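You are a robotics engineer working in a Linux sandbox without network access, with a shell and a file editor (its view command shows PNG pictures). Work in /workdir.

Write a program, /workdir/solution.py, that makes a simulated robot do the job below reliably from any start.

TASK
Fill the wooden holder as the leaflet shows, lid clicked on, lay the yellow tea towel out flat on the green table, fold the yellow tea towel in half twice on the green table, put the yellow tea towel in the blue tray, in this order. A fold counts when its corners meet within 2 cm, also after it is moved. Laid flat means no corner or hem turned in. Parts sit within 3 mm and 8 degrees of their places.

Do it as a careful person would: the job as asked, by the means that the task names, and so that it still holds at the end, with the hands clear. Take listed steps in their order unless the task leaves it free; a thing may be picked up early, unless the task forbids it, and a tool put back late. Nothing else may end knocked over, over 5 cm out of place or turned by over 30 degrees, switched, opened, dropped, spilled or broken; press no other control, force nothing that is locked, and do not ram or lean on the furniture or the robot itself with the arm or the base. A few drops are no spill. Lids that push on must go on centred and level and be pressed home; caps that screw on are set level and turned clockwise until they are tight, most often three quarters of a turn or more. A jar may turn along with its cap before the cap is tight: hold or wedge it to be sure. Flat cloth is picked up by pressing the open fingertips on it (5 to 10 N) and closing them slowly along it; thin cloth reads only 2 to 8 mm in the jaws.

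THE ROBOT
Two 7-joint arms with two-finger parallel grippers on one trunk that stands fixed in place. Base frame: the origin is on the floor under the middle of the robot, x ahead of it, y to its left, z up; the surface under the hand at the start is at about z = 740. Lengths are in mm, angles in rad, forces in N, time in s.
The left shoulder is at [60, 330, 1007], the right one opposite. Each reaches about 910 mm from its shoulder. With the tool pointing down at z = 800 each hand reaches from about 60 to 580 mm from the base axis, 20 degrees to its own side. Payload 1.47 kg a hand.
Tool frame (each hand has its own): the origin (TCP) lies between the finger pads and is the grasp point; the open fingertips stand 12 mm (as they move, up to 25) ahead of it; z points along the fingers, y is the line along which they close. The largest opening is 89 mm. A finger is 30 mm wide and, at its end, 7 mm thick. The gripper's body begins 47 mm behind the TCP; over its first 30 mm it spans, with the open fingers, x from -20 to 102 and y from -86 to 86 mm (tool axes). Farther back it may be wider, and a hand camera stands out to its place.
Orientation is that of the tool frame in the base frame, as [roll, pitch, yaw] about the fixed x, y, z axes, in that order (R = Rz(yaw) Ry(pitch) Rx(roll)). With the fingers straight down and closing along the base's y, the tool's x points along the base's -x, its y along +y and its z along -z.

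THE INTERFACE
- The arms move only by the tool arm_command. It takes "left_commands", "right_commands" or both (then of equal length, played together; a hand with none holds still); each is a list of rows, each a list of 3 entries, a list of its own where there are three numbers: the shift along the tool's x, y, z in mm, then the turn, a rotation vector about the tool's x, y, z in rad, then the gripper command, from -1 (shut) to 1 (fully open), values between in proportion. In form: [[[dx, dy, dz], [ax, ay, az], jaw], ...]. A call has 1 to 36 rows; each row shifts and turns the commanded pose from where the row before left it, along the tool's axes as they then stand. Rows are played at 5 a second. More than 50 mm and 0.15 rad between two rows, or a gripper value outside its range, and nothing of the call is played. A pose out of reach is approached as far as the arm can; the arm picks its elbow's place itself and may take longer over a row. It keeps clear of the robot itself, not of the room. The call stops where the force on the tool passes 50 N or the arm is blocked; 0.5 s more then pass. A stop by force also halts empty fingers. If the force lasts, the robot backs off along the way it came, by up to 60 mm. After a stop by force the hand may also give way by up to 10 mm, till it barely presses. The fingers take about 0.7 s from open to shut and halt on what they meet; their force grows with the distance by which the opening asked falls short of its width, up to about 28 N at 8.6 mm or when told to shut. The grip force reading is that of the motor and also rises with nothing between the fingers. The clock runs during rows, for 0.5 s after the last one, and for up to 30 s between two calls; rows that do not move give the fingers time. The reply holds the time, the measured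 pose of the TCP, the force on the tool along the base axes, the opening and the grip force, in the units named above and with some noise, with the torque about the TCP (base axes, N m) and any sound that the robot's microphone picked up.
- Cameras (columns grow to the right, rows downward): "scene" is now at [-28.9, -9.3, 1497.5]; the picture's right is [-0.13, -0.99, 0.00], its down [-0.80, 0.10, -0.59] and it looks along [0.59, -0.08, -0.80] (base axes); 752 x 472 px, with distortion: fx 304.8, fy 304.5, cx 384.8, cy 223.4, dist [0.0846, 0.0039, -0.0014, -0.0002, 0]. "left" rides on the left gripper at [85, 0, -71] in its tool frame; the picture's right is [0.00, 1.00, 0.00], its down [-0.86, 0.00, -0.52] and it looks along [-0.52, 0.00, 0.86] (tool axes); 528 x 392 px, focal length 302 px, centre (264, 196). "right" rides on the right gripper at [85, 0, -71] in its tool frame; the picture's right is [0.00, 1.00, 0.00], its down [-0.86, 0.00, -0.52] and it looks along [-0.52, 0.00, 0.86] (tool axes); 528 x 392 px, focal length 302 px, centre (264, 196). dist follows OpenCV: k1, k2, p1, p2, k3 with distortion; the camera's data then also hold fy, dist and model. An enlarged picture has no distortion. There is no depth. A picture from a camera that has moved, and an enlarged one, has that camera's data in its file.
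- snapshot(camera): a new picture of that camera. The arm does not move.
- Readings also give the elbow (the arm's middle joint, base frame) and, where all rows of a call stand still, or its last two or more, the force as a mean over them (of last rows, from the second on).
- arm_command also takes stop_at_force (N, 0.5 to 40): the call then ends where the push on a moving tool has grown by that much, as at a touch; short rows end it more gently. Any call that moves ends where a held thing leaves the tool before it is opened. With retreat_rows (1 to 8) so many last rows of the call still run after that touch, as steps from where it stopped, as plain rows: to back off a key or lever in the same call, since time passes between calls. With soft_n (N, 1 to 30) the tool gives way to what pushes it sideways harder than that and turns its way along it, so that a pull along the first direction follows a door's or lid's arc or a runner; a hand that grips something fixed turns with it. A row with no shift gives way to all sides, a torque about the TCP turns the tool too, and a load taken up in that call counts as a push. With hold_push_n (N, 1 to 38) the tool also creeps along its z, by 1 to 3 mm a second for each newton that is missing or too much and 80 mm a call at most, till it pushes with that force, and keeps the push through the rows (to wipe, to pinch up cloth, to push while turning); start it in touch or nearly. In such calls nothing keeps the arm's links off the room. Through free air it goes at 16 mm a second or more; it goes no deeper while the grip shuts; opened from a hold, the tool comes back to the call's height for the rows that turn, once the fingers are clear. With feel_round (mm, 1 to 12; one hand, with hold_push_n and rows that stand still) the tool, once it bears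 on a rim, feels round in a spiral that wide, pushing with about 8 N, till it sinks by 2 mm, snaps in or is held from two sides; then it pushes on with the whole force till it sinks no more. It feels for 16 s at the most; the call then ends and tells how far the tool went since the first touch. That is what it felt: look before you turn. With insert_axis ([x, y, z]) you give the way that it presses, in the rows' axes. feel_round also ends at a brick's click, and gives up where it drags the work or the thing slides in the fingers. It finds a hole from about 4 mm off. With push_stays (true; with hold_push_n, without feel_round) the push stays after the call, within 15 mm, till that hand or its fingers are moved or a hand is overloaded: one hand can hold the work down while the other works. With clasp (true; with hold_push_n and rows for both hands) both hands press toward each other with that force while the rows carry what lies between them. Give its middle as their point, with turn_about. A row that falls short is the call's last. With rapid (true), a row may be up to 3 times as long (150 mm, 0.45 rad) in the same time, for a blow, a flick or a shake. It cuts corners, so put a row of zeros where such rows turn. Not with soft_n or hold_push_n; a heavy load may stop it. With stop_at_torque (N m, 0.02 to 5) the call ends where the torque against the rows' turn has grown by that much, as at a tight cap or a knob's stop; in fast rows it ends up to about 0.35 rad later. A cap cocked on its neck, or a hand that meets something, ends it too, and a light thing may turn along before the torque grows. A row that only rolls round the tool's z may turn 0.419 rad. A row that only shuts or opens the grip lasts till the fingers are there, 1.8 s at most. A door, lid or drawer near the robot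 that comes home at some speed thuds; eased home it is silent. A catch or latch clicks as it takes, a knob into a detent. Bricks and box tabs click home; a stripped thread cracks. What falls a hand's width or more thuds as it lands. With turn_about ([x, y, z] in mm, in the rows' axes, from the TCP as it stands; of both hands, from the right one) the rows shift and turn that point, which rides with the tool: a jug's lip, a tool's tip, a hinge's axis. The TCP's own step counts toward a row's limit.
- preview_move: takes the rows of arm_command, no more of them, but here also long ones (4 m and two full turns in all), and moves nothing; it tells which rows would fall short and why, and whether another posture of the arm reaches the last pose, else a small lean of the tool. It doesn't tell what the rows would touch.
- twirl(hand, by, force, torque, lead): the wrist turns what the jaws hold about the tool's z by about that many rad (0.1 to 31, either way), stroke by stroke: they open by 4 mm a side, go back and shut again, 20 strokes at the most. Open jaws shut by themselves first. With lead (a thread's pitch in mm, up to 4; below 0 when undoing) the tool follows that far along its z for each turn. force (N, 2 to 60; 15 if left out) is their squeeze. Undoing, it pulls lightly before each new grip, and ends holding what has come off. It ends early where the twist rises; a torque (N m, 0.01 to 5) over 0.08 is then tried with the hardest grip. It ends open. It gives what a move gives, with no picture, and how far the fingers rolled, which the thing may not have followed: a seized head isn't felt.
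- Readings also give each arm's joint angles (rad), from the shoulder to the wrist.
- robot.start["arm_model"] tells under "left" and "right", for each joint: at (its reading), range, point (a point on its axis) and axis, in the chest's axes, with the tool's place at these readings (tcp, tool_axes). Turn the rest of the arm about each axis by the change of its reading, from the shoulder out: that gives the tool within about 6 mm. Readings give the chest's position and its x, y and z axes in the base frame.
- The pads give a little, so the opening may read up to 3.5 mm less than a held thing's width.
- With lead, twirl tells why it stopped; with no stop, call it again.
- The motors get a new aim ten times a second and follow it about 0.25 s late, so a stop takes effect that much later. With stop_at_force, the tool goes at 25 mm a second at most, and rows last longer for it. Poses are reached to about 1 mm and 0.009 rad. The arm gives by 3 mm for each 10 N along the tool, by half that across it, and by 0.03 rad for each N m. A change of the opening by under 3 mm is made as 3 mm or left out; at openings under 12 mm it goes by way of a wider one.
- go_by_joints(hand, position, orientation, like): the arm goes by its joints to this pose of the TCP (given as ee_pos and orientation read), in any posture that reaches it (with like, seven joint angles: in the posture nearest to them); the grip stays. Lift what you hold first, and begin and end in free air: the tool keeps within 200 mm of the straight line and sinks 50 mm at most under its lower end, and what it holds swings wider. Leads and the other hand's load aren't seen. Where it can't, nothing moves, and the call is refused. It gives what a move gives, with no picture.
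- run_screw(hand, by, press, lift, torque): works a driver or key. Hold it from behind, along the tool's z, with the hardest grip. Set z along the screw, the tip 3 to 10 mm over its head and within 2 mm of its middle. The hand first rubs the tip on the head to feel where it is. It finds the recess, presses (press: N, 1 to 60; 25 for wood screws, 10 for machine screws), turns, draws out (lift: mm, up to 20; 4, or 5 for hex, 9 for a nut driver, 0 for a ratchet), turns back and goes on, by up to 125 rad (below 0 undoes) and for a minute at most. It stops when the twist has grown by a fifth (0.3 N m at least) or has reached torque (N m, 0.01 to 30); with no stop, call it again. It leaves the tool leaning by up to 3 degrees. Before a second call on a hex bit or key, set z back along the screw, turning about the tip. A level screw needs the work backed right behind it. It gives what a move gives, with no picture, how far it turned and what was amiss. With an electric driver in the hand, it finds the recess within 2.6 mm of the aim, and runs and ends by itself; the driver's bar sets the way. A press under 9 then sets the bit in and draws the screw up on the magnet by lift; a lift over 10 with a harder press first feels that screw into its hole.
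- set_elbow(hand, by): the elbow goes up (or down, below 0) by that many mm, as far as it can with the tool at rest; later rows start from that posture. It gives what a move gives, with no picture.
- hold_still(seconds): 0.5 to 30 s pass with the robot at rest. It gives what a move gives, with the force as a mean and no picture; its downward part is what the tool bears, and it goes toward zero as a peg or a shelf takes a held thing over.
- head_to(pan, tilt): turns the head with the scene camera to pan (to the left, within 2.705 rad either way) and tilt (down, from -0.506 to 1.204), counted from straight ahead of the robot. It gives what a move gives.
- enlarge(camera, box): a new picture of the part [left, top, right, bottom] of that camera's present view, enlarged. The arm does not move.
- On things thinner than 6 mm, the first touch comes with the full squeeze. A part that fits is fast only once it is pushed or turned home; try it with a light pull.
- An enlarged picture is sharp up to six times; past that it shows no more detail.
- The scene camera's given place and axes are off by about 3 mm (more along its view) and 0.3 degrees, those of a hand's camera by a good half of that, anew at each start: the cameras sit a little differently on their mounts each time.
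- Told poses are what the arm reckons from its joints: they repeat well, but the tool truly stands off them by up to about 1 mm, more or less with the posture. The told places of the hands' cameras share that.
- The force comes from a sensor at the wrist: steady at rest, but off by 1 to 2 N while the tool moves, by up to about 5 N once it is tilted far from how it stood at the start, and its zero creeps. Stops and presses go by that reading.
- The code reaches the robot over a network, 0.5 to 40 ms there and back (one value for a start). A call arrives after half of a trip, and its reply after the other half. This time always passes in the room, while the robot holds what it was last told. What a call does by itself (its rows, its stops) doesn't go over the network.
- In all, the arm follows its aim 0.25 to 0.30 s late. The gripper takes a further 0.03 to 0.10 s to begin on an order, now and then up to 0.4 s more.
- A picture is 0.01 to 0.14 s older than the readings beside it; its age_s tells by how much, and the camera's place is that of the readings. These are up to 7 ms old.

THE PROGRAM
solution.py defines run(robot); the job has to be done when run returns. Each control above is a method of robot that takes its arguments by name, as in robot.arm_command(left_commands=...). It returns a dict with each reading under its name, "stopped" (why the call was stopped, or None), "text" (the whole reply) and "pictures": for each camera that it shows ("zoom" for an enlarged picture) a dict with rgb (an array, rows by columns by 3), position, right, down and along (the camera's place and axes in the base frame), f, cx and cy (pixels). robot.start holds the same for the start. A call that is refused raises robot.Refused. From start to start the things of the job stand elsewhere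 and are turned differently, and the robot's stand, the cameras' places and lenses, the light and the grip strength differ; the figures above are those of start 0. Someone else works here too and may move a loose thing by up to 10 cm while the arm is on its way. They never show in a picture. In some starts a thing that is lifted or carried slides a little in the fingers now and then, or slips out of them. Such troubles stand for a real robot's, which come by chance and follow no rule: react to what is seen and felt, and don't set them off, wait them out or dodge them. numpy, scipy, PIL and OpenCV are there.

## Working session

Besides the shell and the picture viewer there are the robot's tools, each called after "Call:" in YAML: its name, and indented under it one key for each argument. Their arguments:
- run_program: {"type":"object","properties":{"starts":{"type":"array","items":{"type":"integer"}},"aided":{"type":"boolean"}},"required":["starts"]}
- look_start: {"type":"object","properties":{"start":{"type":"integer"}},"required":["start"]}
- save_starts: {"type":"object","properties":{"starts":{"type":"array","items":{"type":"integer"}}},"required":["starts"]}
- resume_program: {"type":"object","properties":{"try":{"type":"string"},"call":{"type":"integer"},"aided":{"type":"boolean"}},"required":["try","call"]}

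Start 0 reads:
time: 0.0
left_ee_pos: [414.3, 206.5, 1027.3]
left_orientation: [3.142, 0.002, -3.141]
left_contact_force: [0.0, 0.0, 0.0]
left_torque: [0.0, 0.0, 0.0]
left_grip_width: 88.8
left_grip_force: 0.1
left_joint angles: [1.456, -0.621, -0.878, 2.192, -0.473, 1.398, -2.372]
left_elbow: [83.8, 477.0, 1265.0]
right_ee_pos: [385.4, -69.3, 1058.0]
right_orientation: [-3.141, 0.0, 3.142]
right_contact_force: [0.0, 0.0, 0.0]
right_torque: [0.0, 0.0, 0.0]
right_grip_width: 88.8
right_grip_force: 0.1
right_joint angles: [0.648, -0.211, 0.026, 2.004, 0.005, 1.349, -2.47]
right_elbow: [51.2, -335.0, 1304.1]
chest position: [-0.1, -0.1, 1007.0]
chest axes: [[1.0, 0.0, 0.0], [0.0, 1.0, 0.0], [0.0, 0.0, 1.0]]
head pan, tilt: [-0.127, 0.934]
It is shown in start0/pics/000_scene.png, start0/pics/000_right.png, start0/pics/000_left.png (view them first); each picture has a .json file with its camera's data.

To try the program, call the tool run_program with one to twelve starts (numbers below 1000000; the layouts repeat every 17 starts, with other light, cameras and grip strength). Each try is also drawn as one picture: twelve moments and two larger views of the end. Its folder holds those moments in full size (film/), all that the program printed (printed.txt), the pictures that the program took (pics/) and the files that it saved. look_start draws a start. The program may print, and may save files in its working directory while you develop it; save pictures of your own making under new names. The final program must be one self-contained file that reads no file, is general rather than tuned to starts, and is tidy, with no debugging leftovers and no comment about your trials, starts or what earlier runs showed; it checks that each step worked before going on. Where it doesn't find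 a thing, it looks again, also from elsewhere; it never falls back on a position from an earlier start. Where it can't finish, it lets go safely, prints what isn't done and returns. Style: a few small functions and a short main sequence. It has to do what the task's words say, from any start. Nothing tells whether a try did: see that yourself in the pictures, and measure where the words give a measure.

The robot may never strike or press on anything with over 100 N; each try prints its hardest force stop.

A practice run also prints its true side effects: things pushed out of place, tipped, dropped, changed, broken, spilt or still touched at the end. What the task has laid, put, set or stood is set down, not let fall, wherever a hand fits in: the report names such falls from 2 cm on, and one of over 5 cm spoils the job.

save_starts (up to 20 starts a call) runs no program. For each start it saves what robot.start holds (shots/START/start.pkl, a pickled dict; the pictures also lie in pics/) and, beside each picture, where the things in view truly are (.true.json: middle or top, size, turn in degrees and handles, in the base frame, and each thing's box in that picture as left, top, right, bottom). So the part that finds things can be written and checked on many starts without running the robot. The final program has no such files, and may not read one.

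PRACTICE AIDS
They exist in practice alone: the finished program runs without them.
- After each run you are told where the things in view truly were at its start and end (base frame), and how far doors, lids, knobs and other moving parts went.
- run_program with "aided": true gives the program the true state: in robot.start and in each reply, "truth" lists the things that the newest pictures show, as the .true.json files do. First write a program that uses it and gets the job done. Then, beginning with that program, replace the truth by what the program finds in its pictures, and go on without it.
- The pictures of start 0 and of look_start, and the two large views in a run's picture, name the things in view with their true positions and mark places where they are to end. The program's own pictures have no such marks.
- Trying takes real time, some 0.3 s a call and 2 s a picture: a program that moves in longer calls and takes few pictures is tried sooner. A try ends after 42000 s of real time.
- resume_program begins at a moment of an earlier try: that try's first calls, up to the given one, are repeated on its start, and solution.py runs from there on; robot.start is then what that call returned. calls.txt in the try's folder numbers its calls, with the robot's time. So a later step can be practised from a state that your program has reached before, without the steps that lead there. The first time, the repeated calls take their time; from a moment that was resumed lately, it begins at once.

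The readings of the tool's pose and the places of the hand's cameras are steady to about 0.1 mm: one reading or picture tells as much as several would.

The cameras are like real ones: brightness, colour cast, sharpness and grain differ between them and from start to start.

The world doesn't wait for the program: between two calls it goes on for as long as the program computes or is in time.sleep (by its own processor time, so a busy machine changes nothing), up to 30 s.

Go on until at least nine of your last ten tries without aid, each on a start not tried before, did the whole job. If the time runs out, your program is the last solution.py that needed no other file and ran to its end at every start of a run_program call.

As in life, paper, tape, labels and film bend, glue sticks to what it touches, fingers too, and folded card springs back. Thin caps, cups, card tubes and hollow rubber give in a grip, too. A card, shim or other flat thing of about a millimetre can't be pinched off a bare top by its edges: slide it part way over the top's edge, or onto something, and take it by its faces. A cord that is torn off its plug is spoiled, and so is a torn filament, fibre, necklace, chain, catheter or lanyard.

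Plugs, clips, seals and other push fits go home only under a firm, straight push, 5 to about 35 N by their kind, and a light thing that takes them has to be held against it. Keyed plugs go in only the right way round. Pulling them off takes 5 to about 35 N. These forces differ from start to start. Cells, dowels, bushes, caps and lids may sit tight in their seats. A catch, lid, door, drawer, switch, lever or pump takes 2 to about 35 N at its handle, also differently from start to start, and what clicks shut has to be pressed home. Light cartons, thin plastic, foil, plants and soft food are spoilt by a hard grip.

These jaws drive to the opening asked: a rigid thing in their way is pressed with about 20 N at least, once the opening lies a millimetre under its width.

```bash
cd /workdir && ls -laR . | head -50 && nproc && free -g && python3 -c "import numpy, scipy, cv2, PIL, sys; print(sys.version, numpy.__version__, scipy.__version__, cv2.__version__, PIL.__version__)"
```

```text
.:
total 16
drwxr-xr-x  4 agent agent 4096 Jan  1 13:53 .
drwxr-xr-x 22 root  root  4096 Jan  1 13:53 ..
drwxr-xr-x  2 agent agent 4096 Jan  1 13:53 pics
drwxr-xr-x  3 agent agent 4096 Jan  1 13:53 start0

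./pics:
total 8
drwxr-xr-x 2 agent agent 4096 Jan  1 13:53 .
drwxr-xr-x 4 agent agent 4096 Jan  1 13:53 ..

./start0:
total 12
drwxr-xr-x 3 agent agent 4096 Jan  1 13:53 .
drwxr-xr-x 4 agent agent 4096 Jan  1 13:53 ..
drwxr-xr-x 2 agent agent 4096 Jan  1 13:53 pics

./start0/pics:
total 968
drwxr-xr-x 2 agent agent   4096 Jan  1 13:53 .
drwxr-xr-x 3 agent agent   4096 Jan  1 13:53 ..
-rw-r--r-- 1 agent agent    193 Jan  1  1970 000_left.json
-rw-r--r-- 1 agent agent 287816 Jan  1  1970 000_left.png
-rw-r--r-- 1 agent agent    194 Jan  1  1970 000_right.json
-rw-r--r-- 1 agent agent 258865 Jan  1  1970 000_right.png
-rw-r--r-- 1 agent agent    272 Jan  1  1970 000_scene.json
-rw-r--r-- 1 agent agent 417248 Jan  1  1970 000_scene.png
2
               total        used        free      shared  buff/cache   available
Mem:               3           0           3           0           0           3
Swap:              0           0           0
3.13.15 (main, Aug  5 2026, 12:25:43) [GCC 15.3.0] 2.3.5 1.16.1 4.12.0 12.3.0
```

View /workdir/start0/pics/000_scene.png

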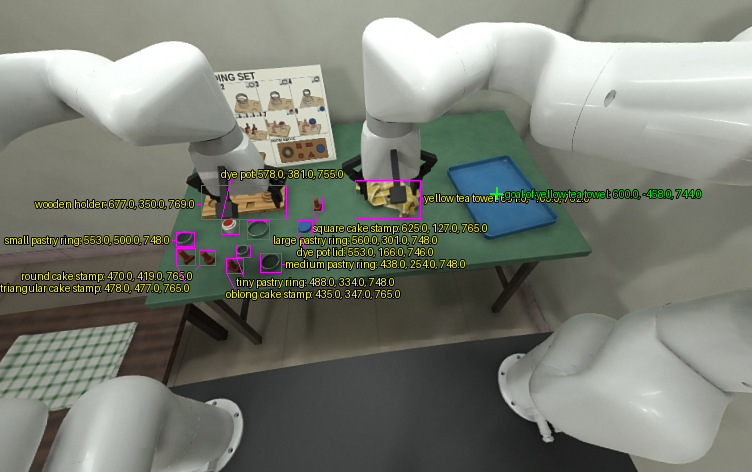

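View /workdir/start0/pics/000_right.png

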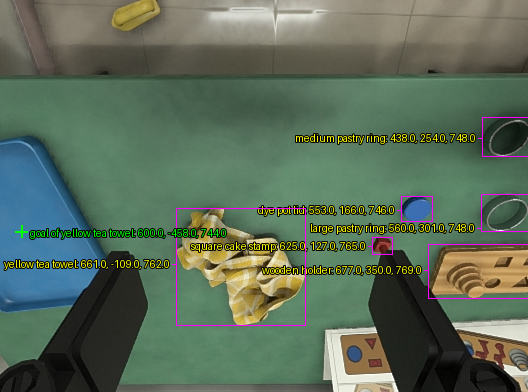

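View /workdir/start0/pics/000_left.png

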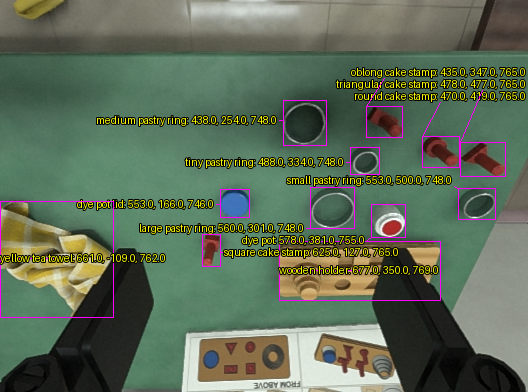

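Call:
save_starts:
  starts: [0,1,2,3,4,5,6,7,8,9,10,11,12,13,14,15,16]

```text
shots/0: start.pkl, pics/000_scene.true.json, pics/000_right.true.json, pics/000_left.true.json
shots/1: start.pkl, pics/000_scene.true.json, pics/000_right.true.json, pics/000_left.true.json
shots/2: start.pkl, pics/000_scene.true.json, pics/000_right.true.json, pics/000_left.true.json
shots/3: start.pkl, pics/000_scene.true.json, pics/000_right.true.json, pics/000_left.true.json
shots/4: start.pkl, pics/000_scene.true.json, pics/000_right.true.json, pics/000_left.true.json
shots/5: start.pkl, pics/000_scene.true.json, pics/000_right.true.json, pics/000_left.true.json
shots/6: start.pkl, pics/000_scene.true.json, pics/000_right.true.json, pics/000_left.true.json
shots/7: start.pkl, pics/000_scene.true.json, pics/000_right.true.json, pics/000_left.true.json
shots/8: start.pkl, pics/000_scene.true.json, pics/000_right.true.json, pics/000_left.true.json
shots/9: start.pkl, pics/000_scene.true.json, pics/000_right.true.json, pics/000_left.true.json
shots/10: start.pkl, pics/000_scene.true.json, pics/000_right.true.json, pics/000_left.true.json
shots/11: start.pkl, pics/000_scene.true.json, pics/000_right.true.json, pics/000_left.true.json
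shots/12: start.pkl, pics/000_scene.true.json, pics/000_right.true.json, pics/000_left.true.json
shots/13: start.pkl, pics/000_scene.true.json, pics/000_right.true.json, pics/000_left.true.json
shots/14: start.pkl, pics/000_scene.true.json, pics/000_right.true.json, pics/000_left.true.json
shots/15: start.pkl, pics/000_scene.true.json, pics/000_right.true.json, pics/000_left.true.json
shots/16: start.pkl, pics/000_scene.true.json, pics/000_right.true.json, pics/000_left.true.json
```

```bash
cd /workdir && cat start0/pics/*.json; ls -R shots | head -40
```

```text
{"position": [329.1, 205.8, 1098.0], "right": [-0.0006, 1.0, 0.0003], "down": [0.8551, 0.0004, 0.5183], "along": [0.5183, 0.0005, -0.8551], "f": 301.6, "cx": 264.0, "cy": 196.0, "age_s": 0.141}{"position": [301.6, -68.0, 1128.6], "right": [0.0002, 1.0, -0.0012], "down": [0.8558, 0.0005, 0.5172], "along": [0.5172, -0.0011, -0.8558], "f": 301.6, "cx": 264.0, "cy": 196.0, "age_s": 0.129}{"position": [-28.9, -9.3, 1497.5], "right": [-0.127, -0.9919, 0.0], "down": [-0.7974, 0.1021, -0.5948], "along": [0.59, -0.0755, -0.8039], "f": 304.8, "cx": 384.8, "cy": 223.4, "fy": 304.5, "dist": [0.0846, 0.0039, -0.0014, -0.0002, 0], "model": "radial", "age_s": 0.132}shots:
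0
1
10
11
12
13
14
15
16
2
3
4
5
6
7
8
9

shots/0:
pics
start.pkl

shots/0/pics:
000_left.json
000_left.png
000_left.true.json
000_right.json
000_right.png
000_right.true.json
000_scene.json
000_scene.png
000_scene.true.json

shots/1:
pics
start.pkl

shots/1/pics:
000_left.json
```

```bash
cd /workdir && cat shots/0/pics/000_scene.true.json; echo; python3 -c "
import pickle, numpy as np
d=pickle.load(open('shots/0/start.pkl','rb'))
for k,v in d.items():
    if k=='pictures':
        for c,p in v.items():
            print(c,{a:(b if a!='rgb' else b.shape) for a,b in p.items()})
    else: print(k,repr(v))
"
```

```text
{"time_s": 0.0, "things": [{"name": "wooden holder", "centre": [677.0, 350.0, 769.0], "size": [240.0, 100.0, 58.0], "yaw": 92.0, "tilt": 0, "foot_top_z": [740.0, 798.0], "box": [201, 185, 286, 219]}, {"name": "large pastry ring", "centre": [560.0, 301.0, 748.0], "size": [58.0, 58.0, 16.0], "yaw": 103.0, "tilt": 0, "foot_top_z": [740.0, 756.0], "box": [247, 220, 269, 239]}, {"name": "medium pastry ring", "centre": [438.0, 254.0, 748.0], "size": [49.0, 49.0, 16.0], "yaw": -90.0, "tilt": 0, "foot_top_z": [740.0, 756.0], "box": [260, 253, 281, 272]}, {"name": "small pastry ring", "centre": [553.0, 500.0, 748.0], "size": [40.0, 40.0, 16.0], "yaw": -46.0, "tilt": 0, "foot_top_z": [740.0, 756.0], "box": [176, 232, 194, 246]}, {"name": "tiny pastry ring", "centre": [488.0, 334.0, 748.0], "size": [31.0, 31.0, 16.0], "yaw": 146.0, "tilt": 0, "foot_top_z": [740.0, 756.0], "box": [236, 245, 250, 257]}, {"name": "round cake stamp", "centre": [470.0, 419.0, 765.0], "size": [24.0, 24.0, 50.0], "yaw": -35.0, "tilt": 0, "foot_top_z": [740.0, 790.0], "box": [199, 250, 215, 265]}, {"name": "square cake stamp", "centre": [625.0, 127.0, 765.0], "size": [22.0, 22.0, 50.0], "yaw":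 79.0, "tilt": 0, "foot_top_z": [740.0, 790.0], "box": [313, 197, 322, 211]}, {"name": "triangular cake stamp", "centre": [478.0, 477.0, 765.0], "size": [29.0, 26.0, 50.0], "yaw": 80.0, "tilt": 0, "foot_top_z": [740.0, 790.0], "box": [176, 248, 195, 265]}, {"name": "oblong cake stamp", "centre": [435.0, 347.0, 765.0], "size": [32.0, 16.0, 50.0], "yaw": 64.0, "tilt": 0, "foot_top_z": [740.0, 790.0], "box": [226, 258, 243, 273]}, {"name": "dye pot", "centre": [578.0, 381.0, 755.0], "size": [40.0, 40.0, 30.0], "yaw": -71.0, "tilt": 0, "foot_top_z": [740.0, 770.0], "box": [221, 219, 239, 234]}, {"name": "dye pot lid", "centre": [553.0, 166.0, 746.0], "size": [40.0, 40.0, 13.0], "yaw": 74.0, "tilt": 0, "foot_top_z": [740.0, 753.0], "box": [297, 220, 312, 233]}, {"name": "yellow tea towel", "centre": [661.0, -109.0, 762.0], "corners": [[813.0, -120.0, 755.0], [674.0, 2.0, 766.0], [550.0, -137.0, 768.0], [626.0, -209.0, 753.0]], "top_z": 818.0, "own_corners": [[556.0, -128.0, 741.0], [653.0, -205.0, 741.0], [801.0, -85.0, 741.0], [674.0, 2.0, 766.0]], "lies_open": 0.2, "box": [355, 180, 420, 218]}, {"name": "green table", "top": [715.0, -50.0, 740.0], "size": [1180.0, 680.0], "yaw": -90.0}, {"name": "tray", "top": [600.0, -458.0, 744.0], "size": [229.0, 299.0], "yaw": -81.0}]}
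stopped None
text 'time: 0.0\nleft_ee_pos: [414.3, 206.5, 1027.3]\nleft_orientation: [3.142, 0.002, -3.141]\nleft_contact_force: [0.0, 0.0, 0.0]\nleft_torque: [0.0, 0.0, 0.0]\nleft_grip_width: 88.8\nleft_grip_force: 0.1\nleft_joint angles: [1.456, -0.621, -0.878, 2.192, -0.473, 1.398, -2.372]\nleft_elbow: [83.8, 477.0, 1265.0]\nright_ee_pos: [385.4, -69.3, 1058.0]\nright_orientation: [-3.141, 0.0, 3.142]\nright_contact_force: [0.0, 0.0, 0.0]\nright_torque: [0.0, 0.0, 0.0]\nright_grip_width: 88.8\nright_grip_force: 0.1\nright_joint angles: [0.648, -0.211, 0.026, 2.004, 0.005, 1.349, -2.47]\nright_elbow: [51.2, -335.0, 1304.1]\nchest position: [-0.1, -0.1, 1007.0]\nchest axes: [[1.0, 0.0, 0.0], [0.0, 1.0, 0.0], [0.0, 0.0, 1.0]]\nhead pan, tilt: [-0.127, 0.934]'
time 0.0
left_ee_pos [414.3, 206.5, 1027.3]
left_orientation [3.142, 0.002, -3.141]
left_contact_force [0.0, 0.0, 0.0]
left_torque [0.0, 0.0, 0.0]
left_grip_width 88.8
left_grip_force 0.1
left_joint angles [1.456, -0.621, -0.878, 2.192, -0.473, 1.398, -2.372]
left_elbow [83.8, 477.0, 1265.0]
right_ee_pos [385.4, -69.3, 1058.0]
right_orientation [-3.141, 0.0, 3.142]
right_contact_force [0.0, 0.0, 0.0]
right_torque [0.0, 0.0, 0.0]
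right_grip_width 88.8
right_grip_force 0.1
right_joint angles [0.648, -0.211, 0.026, 2.004, 0.005, 1.349, -2.47]
right_elbow [51.2, -335.0, 1304.1]
chest position [-0.1, -0.1, 1007.0]
chest axes [[1.0, 0.0, 0.0], [0.0, 1.0, 0.0], [0.0, 0.0, 1.0]]
head pan, tilt [-0.127, 0.934]
scene {'position': array([ -28.9,   -9.3, 1497.5]), 'right': array([-0.127 , -0.9919,  0.    ]), 'down': array([-0.7974,  0.1021, -0.5948]), 'along': array([ 0.59  , -0.0755, -0.8039]), 'f': 304.8, 'cx': 384.8, 'cy': 223.4, 'fy': 304.5, 'dist': array([ 0.0846,  0.0039, -0.0014, -0.0002,  0.    ]), 'model': 'radial', 'age_s': 0.132, 'rgb': (472, 752, 3)}
right {'position': array([ 301.6,  -68. , 1128.6]), 'right': array([ 2.0e-04,  1.0e+00, -1.2e-03]), 'down': array([8.558e-01, 5.000e-04, 5.172e-01]), 'along': array([ 0.5172, -0.0011, -0.8558]), 'f': 301.6, 'cx': 264.0, 'cy': 196.0, 'age_s': 0.129, 'rgb': (392, 528, 3)}
left {'position': array([ 329.1,  205.8, 1098. ]), 'right': array([-6.e-04,  1.e+00,  3.e-04]), 'down': array([8.551e-01, 4.000e-04, 5.183e-01]), 'along': array([ 5.183e-01,  5.000e-04, -8.551e-01]), 'f': 301.6, 'cx': 264.0, 'cy': 196.0, 'age_s': 0.141, 'rgb': (392, 528, 3)}
arm_model {'left': {'at': [1.45613, -0.62116, -0.8772, 2.19266, -0.47333, 1.39766, -2.37208], 'range': [[-3.05433, 3.05433], [-2.02458, 2.05949], [-3.05433, 3.05433], [-0.05236, 3.15905], [-3.05433, 3.05433], [-1.65806, 3.10669], [-3.05433, 3.05433]], 'point': [[60.0, 330.0, 0.0], [60.0, 330.0, 0.0], [40.5, 499.4, 238.3], [83.7, 476.9, 257.8], [359.2, 259.3, 267.2], [359.2, 259.3, 267.2], [414.0, 206.5, 170.2]], 'axis': [[0.0, 0.0, -1.0], [0.9934, 0.1143, 0.0], [0.0665, -0.5782, -0.8132], [0.5637, 0.6943, -0.4475], [-0.7079, 0.6852, 0.1713], [0.6957, 0.7183, 0.0017], [-0.0019, -0.0006, 1.0]], 'slides': [False, False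, False, False, False, False, False], 'tcp': [414.2, 206.6, 20.4], 'tool_axes': [[-1.0, -0.0002, -0.0019], [-0.0002, 1.0, 0.0006], [0.0019, 0.0006, -1.0]]}, 'right': {'at': [0.64664, -0.21101, 0.02618, 2.00381, 0.00506, 1.34844, -2.47016], 'range': [[-3.05433, 3.05433], [-2.02458, 2.05949], [-3.05433, 3.05433], [-0.05236, 3.15905], [-3.05433, 3.05433], [-1.65806, 3.10669], [-3.05433, 3.05433]], 'point': [[60.0, -330.0, 0.0], [60.0, -330.0, 0.0], [11.0, -367.0, 286.5], [51.2, -335.0, 297.5], [325.9, -116.3, 297.6], [325.9, -116.3, 297.6], [385.5, -69.0, 200.6]], 'axis': [[0.0, 0.0, 1.0], [-0.6026, 0.7981, 0.0], [-0.1671, -0.1262, 0.9778], [-0.6228, 0.7824, -0.0055], [0.7639, 0.6065, -0.2204], [-0.6219, 0.7831, -0.0005], [0.0004, -0.0003, -1.0]], 'slides': [False, False, False, False, False, False, False], 'tcp': [385.5, -69.1, 50.8], 'tool_axes': [[-1.0, 0.0004, -0.0004], [0.0004, 1.0, -0.0003], [0.0004, -0.0003, -1.0]]}}
```

```bash
cd /workdir && mkdir -p view && python3 -c "
import cv2, numpy as np
ims=[cv2.imread(f'shots/{i}/pics/000_scene.png') for i in range(17)]
for j in range(0,17,6):
    s=ims[j:j+6]
    for k,im in enumerate(s): cv2.putText(im,str(j+k),(10,30),0,1,(0,0,255),2)
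    while len(s)<6: s.append(np.zeros_like(ims[0]))
    cv2.imwrite(f'view/sc{j}.png',np.vstack([np.hstack(s[0:2]),np.hstack(s[2:4]),np.hstack(s[4:6])]))
"
```

```text
(no output)
```

View /workdir/view/sc0.png

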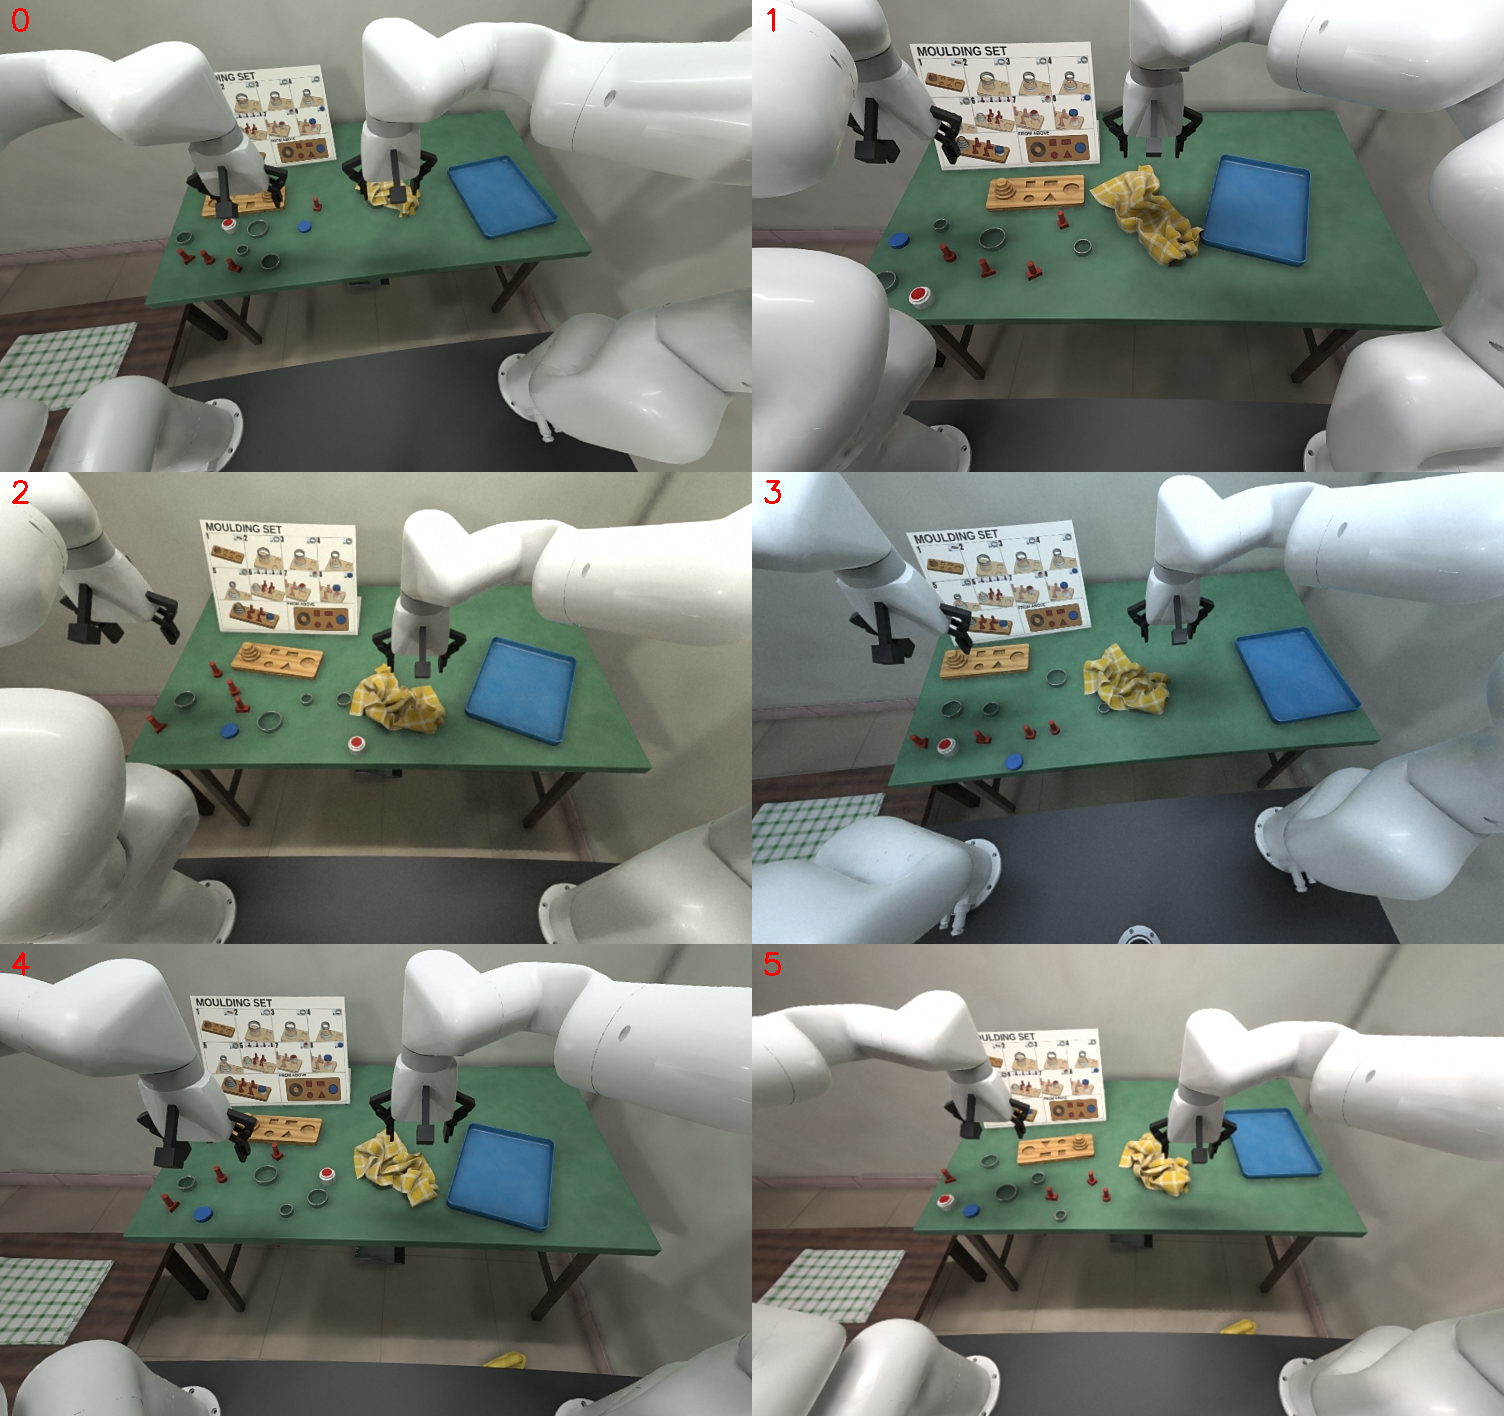

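View /workdir/view/sc6.png

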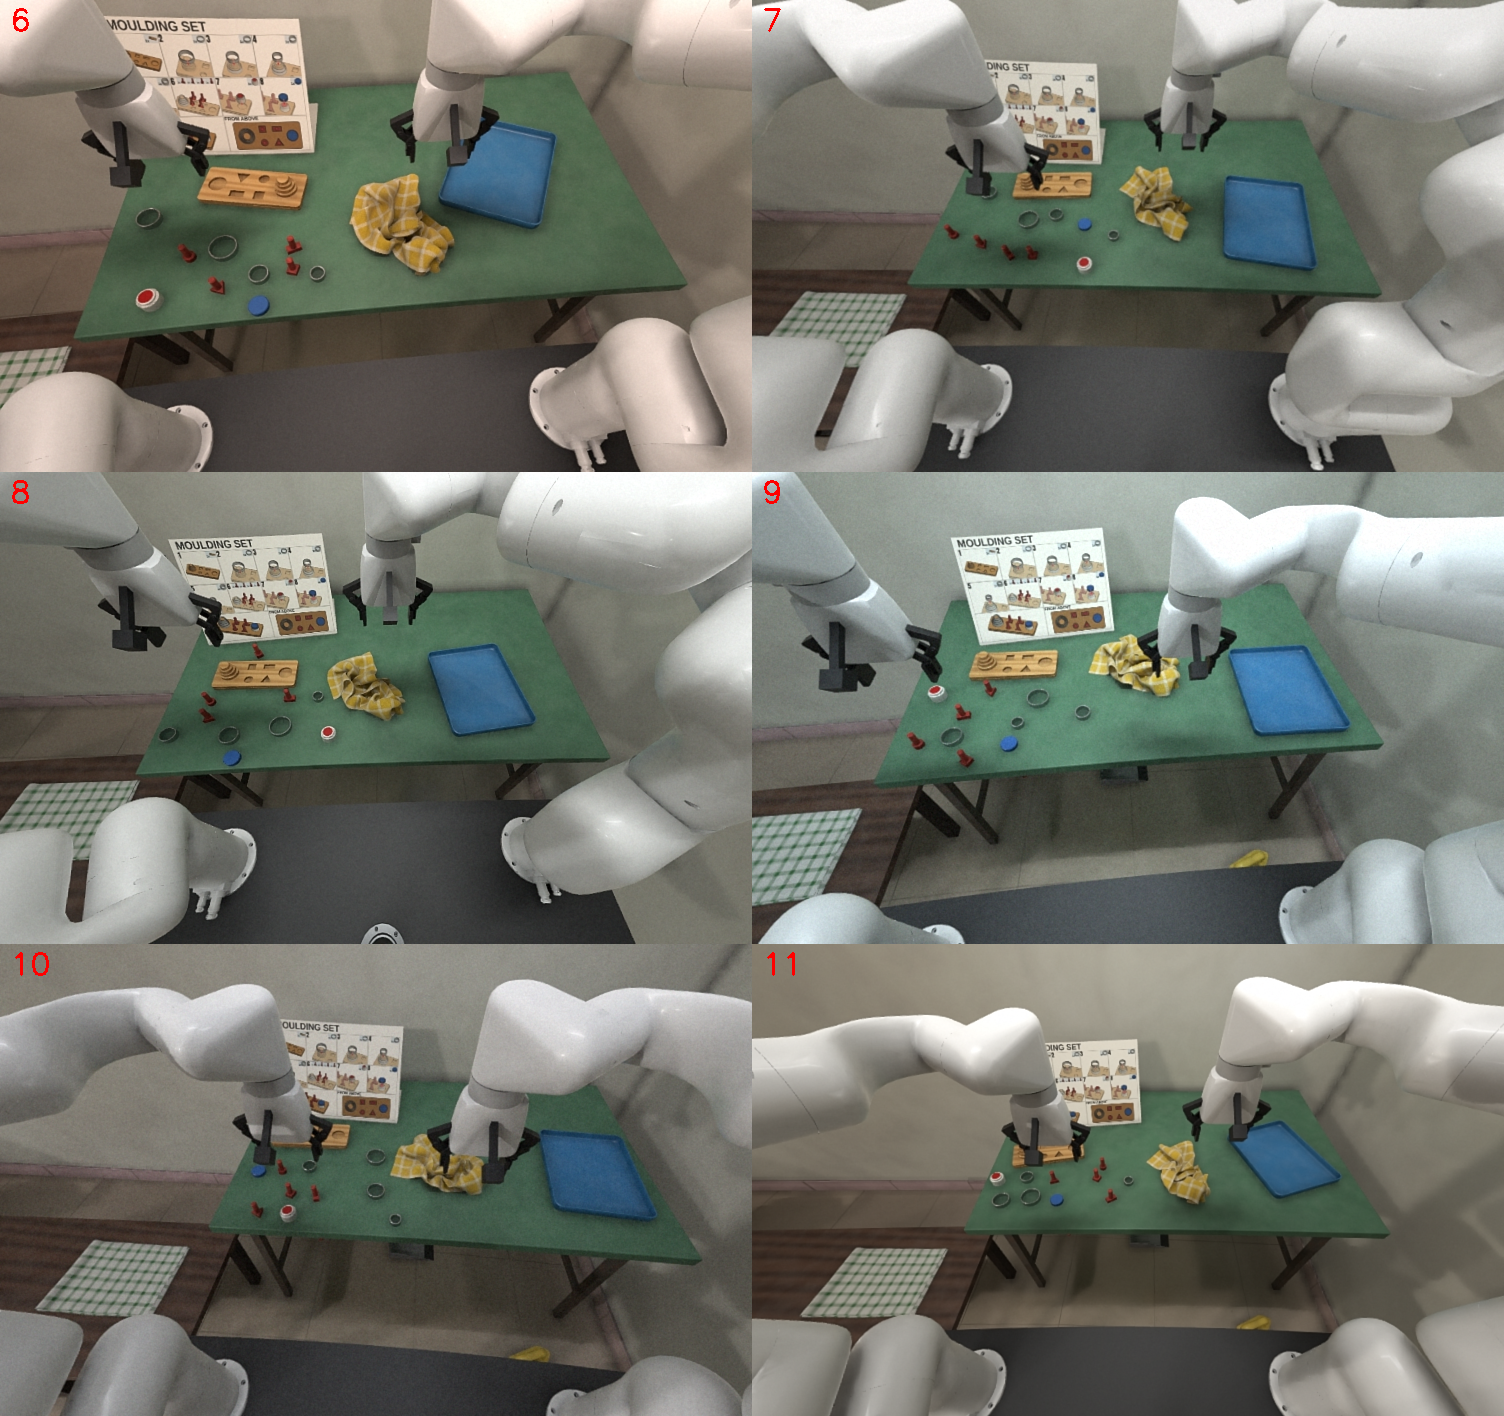

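View /workdir/view/sc12.png

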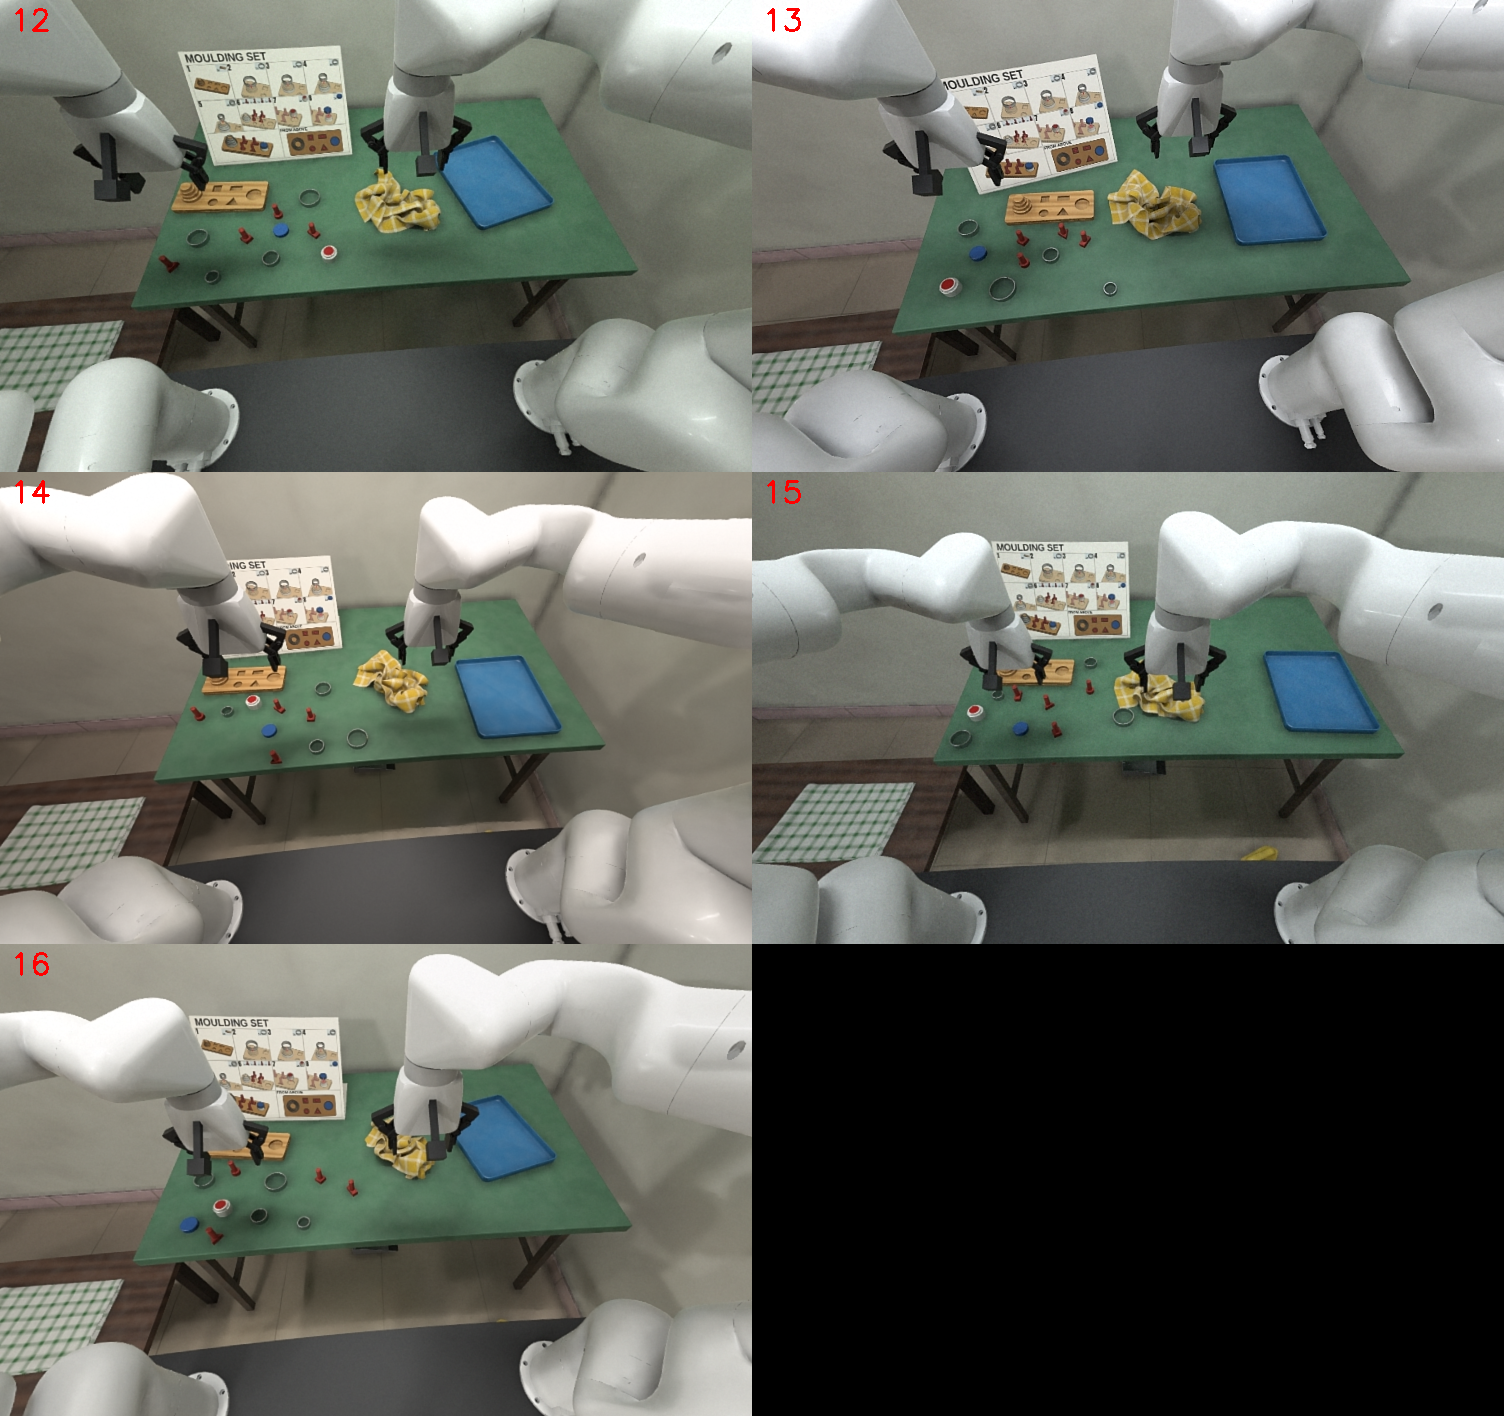

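```bash
cd /workdir && python3 -c "
import json,pickle, numpy as np
for i in range(17):
    t=json.load(open(f'shots/{i}/pics/000_scene.true.json'))['things']
    d=pickle.load(open(f'shots/{i}/start.pkl','rb'))
    T={x['name']:x for x in t}
    print('==',i,'chest',d['chest position'],'L',d['left_ee_pos'],'R',d['right_ee_pos'],'cam',d['pictures']['scene']['position'],round(d['pictures']['scene']['f']),d['pictures']['scene']['rgb'].shape, d['pictures']['left']['f'])
    for n in ['wooden holder','green table','tray']:
        x=T.get(n); print('  ',n,x and (x.get('centre') or x.get('top')),x and x['size'],x and x['yaw'],end=';')
    print()
    x=T['yellow tea towel']; print('   towel',x['centre'],x['own_corners'],x['top_z'],x['lies_open'])
    print('   ',' '.join(f\"{n.split()[0]}:{int(x['centre'][0])},{int(x['centre'][1])}\" for n,x in T.items() if 'ring' in n or 'stamp' in n or 'pot' in n), [n for n in T if not any(k in n for k in ['ring','stamp','pot','holder','table','tray','yellow tea'])])
"
```

```text
== 0 chest [-0.1, -0.1, 1007.0] L [414.3, 206.5, 1027.3] R [385.4, -69.3, 1058.0] cam [ -28.9   -9.3 1497.5] 305 (472, 752, 3) 301.6
   wooden holder [677.0, 350.0, 769.0] [240.0, 100.0, 58.0] 92.0;   green table [715.0, -50.0, 740.0] [1180.0, 680.0] -90.0;   tray [600.0, -458.0, 744.0] [229.0, 299.0] -81.0;
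   towel [661.0, -109.0, 762.0] [[556.0, -128.0, 741.0], [653.0, -205.0, 741.0], [801.0, -85.0, 741.0], [674.0, 2.0, 766.0]] 818.0 0.2
    large:560,301 medium:438,254 small:553,500 tiny:488,334 round:470,419 square:625,127 triangular:478,477 oblong:435,347 dye:578,381 dye:553,166 []
== 1 chest [0.1, 0.2, 1007.0] L [471.1, 360.5, 1047.1] R [533.6, -22.2, 1009.9] cam [-2.7000e+01  3.0000e-01  1.4993e+03] 391 (472, 752, 3) 301.6
   wooden holder [656.0, 262.0, 769.0] [240.0, 100.0, 58.0] -85.0;   green table [665.0, 0.0, 740.0] [1180.0, 680.0] -90.0;   tray [617.0, -296.0, 744.0] [229.0, 299.0] -106.0;
   towel [574.0, -35.0, 758.0] [[475.0, -40.0, 741.0], [525.0, -146.0, 755.0], [757.0, 0.0, 741.0], [674.0, 132.0, 743.0]] 795.0 0.32
    large:508,341 medium:394,538 small:486,130 tiny:547,471 round:461,425 square:559,185 triangular:427,334 oblong:418,231 dye:356,446 dye:505,551 []
== 2 chest [0.1, -0.0, 1007.1] L [465.6, 439.8, 1045.2] R [459.6, -56.2, 983.2] cam [-2.7200e+01  7.0000e-01  1.4991e+03] 357 (472, 752, 3) 301.6
   wooden holder [686.0, 314.0, 769.0] [240.0, 100.0, 58.0] -99.0;   green table [715.0, 0.0, 740.0] [1180.0, 680.0] -90.0;   tray [595.0, -363.0, 744.0] [229.0, 299.0] -114.0;
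   towel [530.0, -25.0, 760.0] [[450.0, -92.0, 741.0], [601.0, -119.0, 745.0], [663.0, 38.0, 741.0], [505.0, 100.0, 741.0]] 807.0 0.25
    large:475,295 medium:542,523 small:546,115 tiny:547,214 round:638,472 square:575,409 triangular:462,562 oblong:518,374 dye:405,73 dye:450,388 []
== 3 chest [-0.1, 0.1, 1007.0] L [395.0, 317.4, 1053.2] R [447.9, -116.6, 995.4] cam [ -31.9   -6.3 1493.7] 314 (472, 752, 3) 301.6
   wooden holder [616.0, 383.0, 769.0] [240.0, 100.0, 58.0] -88.0;   green table [615.0, -50.0, 740.0] [1180.0, 680.0] -90.0;   tray [488.0, -502.0, 744.0] [229.0, 299.0] -84.0;
   towel [490.0, -31.0, 759.0] [[401.0, -83.0, 741.0], [493.0, -152.0, 749.0], [631.0, 34.0, 741.0], [475.0, 99.0, 741.0]] 811.0 0.27
    large:535,178 medium:455,448 small:446,347 tiny:418,45 round:367,176 square:359,238 triangular:361,501 oblong:356,353 dye:342,431 dye:288,270 []
== 4 chest [0.0, -0.0, 1006.9] L [404.2, 296.6, 1040.7] R [460.3, -48.7, 1041.4] cam [ -24.1    1.7 1503.5] 375 (472, 752, 3) 301.6
   wooden holder [765.0, 327.0, 769.0] [240.0, 100.0, 58.0] -93.0;   green table [765.0, 0.0, 740.0] [1180.0, 680.0] -90.0;   tray [620.0, -292.0, 744.0] [229.0, 299.0] -108.0;
   towel [622.0, -20.0, 759.0] [[523.0, -49.0, 741.0], [606.0, -118.0, 741.0], [767.0, 27.0, 741.0], [594.0, 87.0, 741.0]] 802.0 0.26
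    large:594,322 medium:524,179 small:561,510 tiny:485,248 round:583,433 square:667,309 triangular:490,520 oblong:728,510 dye:591,163 dye:473,441 []
== 5 chest [-0.0, 0.2, 1007.1] L [518.3, 321.9, 1004.5] R [450.7, -105.2, 1012.1] cam [-2.450e+01  8.000e-01  1.503e+03] 318 (472, 752, 3) 301.6
   wooden holder [706.0, 272.0, 769.0] [240.0, 100.0, 58.0] 99.0;   green table [765.0, 0.0, 740.0] [1180.0, 680.0] -90.0;   tray [744.0, -426.0, 744.0] [229.0, 299.0] -87.0;
   towel [628.0, -58.0, 761.0] [[529.0, -99.0, 741.0], [639.0, -159.0, 757.0], [762.0, 2.0, 741.0], [639.0, 66.0, 741.0]] 803.0 0.24
    large:528,387 medium:651,471 small:582,307 tiny:450,218 round:514,96 square:575,144 triangular:581,561 oblong:516,255 dye:493,536 dye:470,466 []
== 6 chest [0.1, -0.1, 1007.2] L [439.6, 303.2, 999.6] R [439.8, -145.0, 1000.3] cam [ -32.1   -6.2 1493.3] 390 (472, 752, 3) 301.6
   wooden holder [591.0, 251.0, 769.0] [240.0, 100.0, 58.0] 79.0;   green table [615.0, -50.0, 740.0] [1180.0, 680.0] -90.0;   tray [600.0, -350.0, 744.0] [229.0, 299.0] -115.0;
   towel [443.0, -94.0, 760.0] [[332.0, -105.0, 741.0], [401.0, -201.0, 741.0], [599.0, -102.0, 741.0], [473.0, 30.0, 741.0]] 802.0 0.29
    large:430,303 medium:523,474 small:358,222 tiny:348,100 round:417,371 square:365,152 triangular:339,298 oblong:417,153 dye:321,424 dye:290,217 []
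== 7 chest [-0.1, -0.1, 1007.0] L [386.7, 253.3, 1056.6] R [537.3, -84.6, 1027.2] cam [ -29.4    2.  1496.3] 310 (472, 752, 3) 301.6
   wooden holder [655.0, 288.0, 769.0] [240.0, 100.0, 58.0] -87.0;   green table [665.0, 0.0, 740.0] [1180.0, 680.0] -90.0;   tray [534.0, -362.0, 744.0] [229.0, 299.0] -99.0;
   towel [587.0, -55.0, 759.0] [[485.0, -65.0, 741.0], [556.0, -154.0, 770.0], [728.0, -47.0, 741.0], [652.0, 78.0, 741.0]] 797.0 0.26
    large:518,339 medium:620,485 small:537,260 tiny:466,82 round:461,535 square:398,301 triangular:429,451 oblong:399,365 dye:366,153 dye:506,171 []
== 8 chest [0.1, -0.0, 1007.0] L [378.3, 334.0, 1092.7] R [461.5, -28.0, 1061.8] cam [ -30.9   -2.8 1494.4] 297 (472, 752, 3) 301.6
   wooden holder [565.0, 370.0, 769.0] [240.0, 100.0, 58.0] -90.0;   green table [615.0, 0.0, 740.0] [1180.0, 680.0] -90.0;   tray [496.0, -304.0, 744.0] [229.0, 299.0] -82.0;
   towel [497.0, 26.0, 760.0] [[402.0, -21.0, 741.0], [492.0, -75.0, 741.0], [636.0, 61.0, 741.0], [470.0, 130.0, 741.0]] 815.0 0.26
    large:379,271 medium:356,401 small:365,555 tiny:476,177 round:469,481 square:653,383 triangular:411,473 oblong:473,260 dye:347,135 dye:292,378 []
== 9 chest [0.1, 0.0, 1007.0] L [408.5, 326.0, 1085.7] R [442.0, -135.6, 1028.0] cam [ -25.    -6.3 1502.5] 357 (472, 752, 3) 301.6
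   wooden holder [761.0, 284.0, 769.0] [240.0, 100.0, 58.0] -91.0;   green table [765.0, -50.0, 740.0] [1180.0, 680.0] -90.0;   tray [605.0, -466.0, 744.0] [229.0, 299.0] -91.0;
   towel [717.0, -80.0, 760.0] [[635.0, -123.0, 741.0], [722.0, -200.0, 752.0], [864.0, -25.0, 741.0], [720.0, 72.0, 741.0]] 801.0 0.28
    large:627,208 medium:519,405 small:566,86 tiny:548,252 round:507,479 square:448,356 triangular:667,336 oblong:586,393 dye:662,474 dye:487,265 []
== 10 chest [-0.0, -0.0, 1007.0] L [409.4, 216.4, 1048.4] R [373.4, -118.2, 1074.7] cam [ -23.2    5.4 1502.9] 337 (472, 752, 3) 301.6
   wooden holder [767.0, 304.0, 769.0] [240.0, 100.0, 58.0] -89.0;   green table [765.0, -100.0, 740.0] [1180.0, 680.0] -90.0;   tray [668.0, -534.0, 744.0] [229.0, 299.0] -95.0;
   towel [652.0, -126.0, 760.0] [[578.0, -207.0, 741.0], [672.0, -240.0, 741.0], [771.0, -30.0, 741.0], [622.0, 39.0, 741.0]] 812.0 0.3
    large:685,87 medium:553,75 small:632,283 tiny:460,15 round:613,360 square:530,313 triangular:458,381 oblong:526,242 dye:459,300 dye:606,428 []
== 11 chest [0.1, 0.1, 1007.1] L [425.7, 182.4, 1045.4] R [461.8, -175.2, 1072.7] cam [-2.3600e+01  7.0000e-01  1.5042e+03] 295 (472, 752, 3) 301.6
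   wooden holder [720.0, 318.0, 769.0] [240.0, 100.0, 58.0] -78.0;   green table [765.0, -100.0, 740.0] [1180.0, 680.0] -90.0;   tray [702.0, -489.0, 744.0] [229.0, 299.0] -71.0;
   towel [620.0, -151.0, 759.0] [[512.0, -153.0, 741.0], [609.0, -231.0, 763.0], [768.0, -154.0, 742.0], [682.0, -29.0, 741.0]] 808.0 0.26
    large:523,335 medium:511,421 small:603,367 tiny:589,32 round:654,121 square:604,137 triangular:597,278 oblong:520,85 dye:592,455 dye:514,254 []
== 12 chest [-0.1, 0.1, 1007.0] L [376.9, 319.7, 1076.4] R [382.5, -82.8, 1089.0] cam [ -28.6   -5.5 1494. ] 336 (472, 752, 3) 301.6
   wooden holder [622.0, 407.0, 769.0] [240.0, 100.0, 58.0] -92.0;   green table [665.0, -50.0, 740.0] [1180.0, 680.0] -90.0;   tray [630.0, -363.0, 744.0] [229.0, 299.0] -73.0;
   towel [550.0, -89.0, 760.0] [[467.0, -149.0, 741.0], [586.0, -192.0, 764.0], [685.0, -18.0, 747.0], [508.0, 10.0, 741.0]] 802.0 0.23
    large:601,165 medium:486,443 small:409,252 tiny:369,382 round:550,249 square:477,322 triangular:412,483 oblong:480,149 dye:407,105 dye:496,236 []
== 13 chest [-0.0, -0.1, 1007.2] L [396.3, 239.1, 1069.6] R [441.1, -143.4, 1066.3] cam [ -30.3   -7.5 1495.6] 331 (472, 752, 3) 301.6
   wooden holder [575.0, 172.0, 769.0] [240.0, 100.0, 58.0] -92.0;   green table [615.0, -100.0, 740.0] [1180.0, 680.0] -90.0;   tray [546.0, -438.0, 744.0] [229.0, 299.0] -91.0;
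   towel [535.0, -128.0, 759.0] [[452.0, -205.0, 741.0], [564.0, -243.0, 741.0], [671.0, -49.0, 743.0], [504.0, 4.0, 741.0]] 805.0 0.3
    large:336,275 medium:525,387 small:417,167 tiny:307,21 round:404,232 square:472,242 triangular:478,134 oblong:453,80 dye:354,393 dye:445,350 []
== 14 chest [-0.1, 0.0, 1007.1] L [409.1, 216.1, 1087.2] R [443.4, -131.9, 1049.9] cam [ -26.2   -5.8 1500.8] 304 (472, 752, 3) 301.6
   wooden holder [684.0, 386.0, 769.0] [240.0, 100.0, 58.0] -90.0;   green table [715.0, -50.0, 740.0] [1180.0, 680.0] -90.0;   tray [556.0, -425.0, 744.0] [229.0, 299.0] -89.0;
   towel [629.0, -91.0, 760.0] [[531.0, -128.0, 741.0], [621.0, -206.0, 754.0], [764.0, -40.0, 741.0], [644.0, 44.0, 741.0]] 814.0 0.26
    large:432,34 medium:626,139 small:415,147 tiny:561,416 round:550,491 square:518,170 triangular:391,252 oblong:559,268 dye:585,345 dye:483,286 []
== 15 chest [0.0, 0.3, 1006.9] L [464.5, 236.3, 993.1] R [383.2, -78.8, 1055.7] cam [ -24.8   -1.9 1502.3] 332 (472, 752, 3) 301.6
   wooden holder [713.0, 298.0, 769.0] [240.0, 100.0, 58.0] -91.0;   green table [765.0, -100.0, 740.0] [1180.0, 680.0] -90.0;   tray [626.0, -548.0, 744.0] [229.0, 299.0] -93.0;
   towel [612.0, -102.0, 760.0] [[526.0, -167.0, 741.0], [644.0, -207.0, 770.0], [747.0, -32.0, 741.0], [569.0, 29.0, 741.0]] 805.0 0.29
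    large:534,19 medium:472,445 small:754,126 tiny:622,387 round:639,120 square:488,200 triangular:587,239 oblong:620,330 dye:554,428 dye:503,299 []
== 16 chest [0.0, -0.1, 1007.1] L [427.8, 256.3, 1007.6] R [378.4, -100.4, 1070.8] cam [ -26.    -5.8 1501. ] 335 (472, 752, 3) 301.6
   wooden holder [707.0, 356.0, 769.0] [240.0, 100.0, 58.0] -97.0;   green table [715.0, -50.0, 740.0] [1180.0, 680.0] -90.0;   tray [692.0, -394.0, 744.0] [229.0, 299.0] -74.0;
   towel [658.0, -111.0, 760.0] [[556.0, -108.0, 741.0], [625.0, -204.0, 741.0], [804.0, -104.0, 741.0], [702.0, -9.0, 741.0]] 803.0 0.25
    large:562,254 medium:583,447 small:453,281 tiny:424,167 round:609,371 square:565,133 triangular:406,380 oblong:519,44 dye:484,375 dye:446,447 []
```

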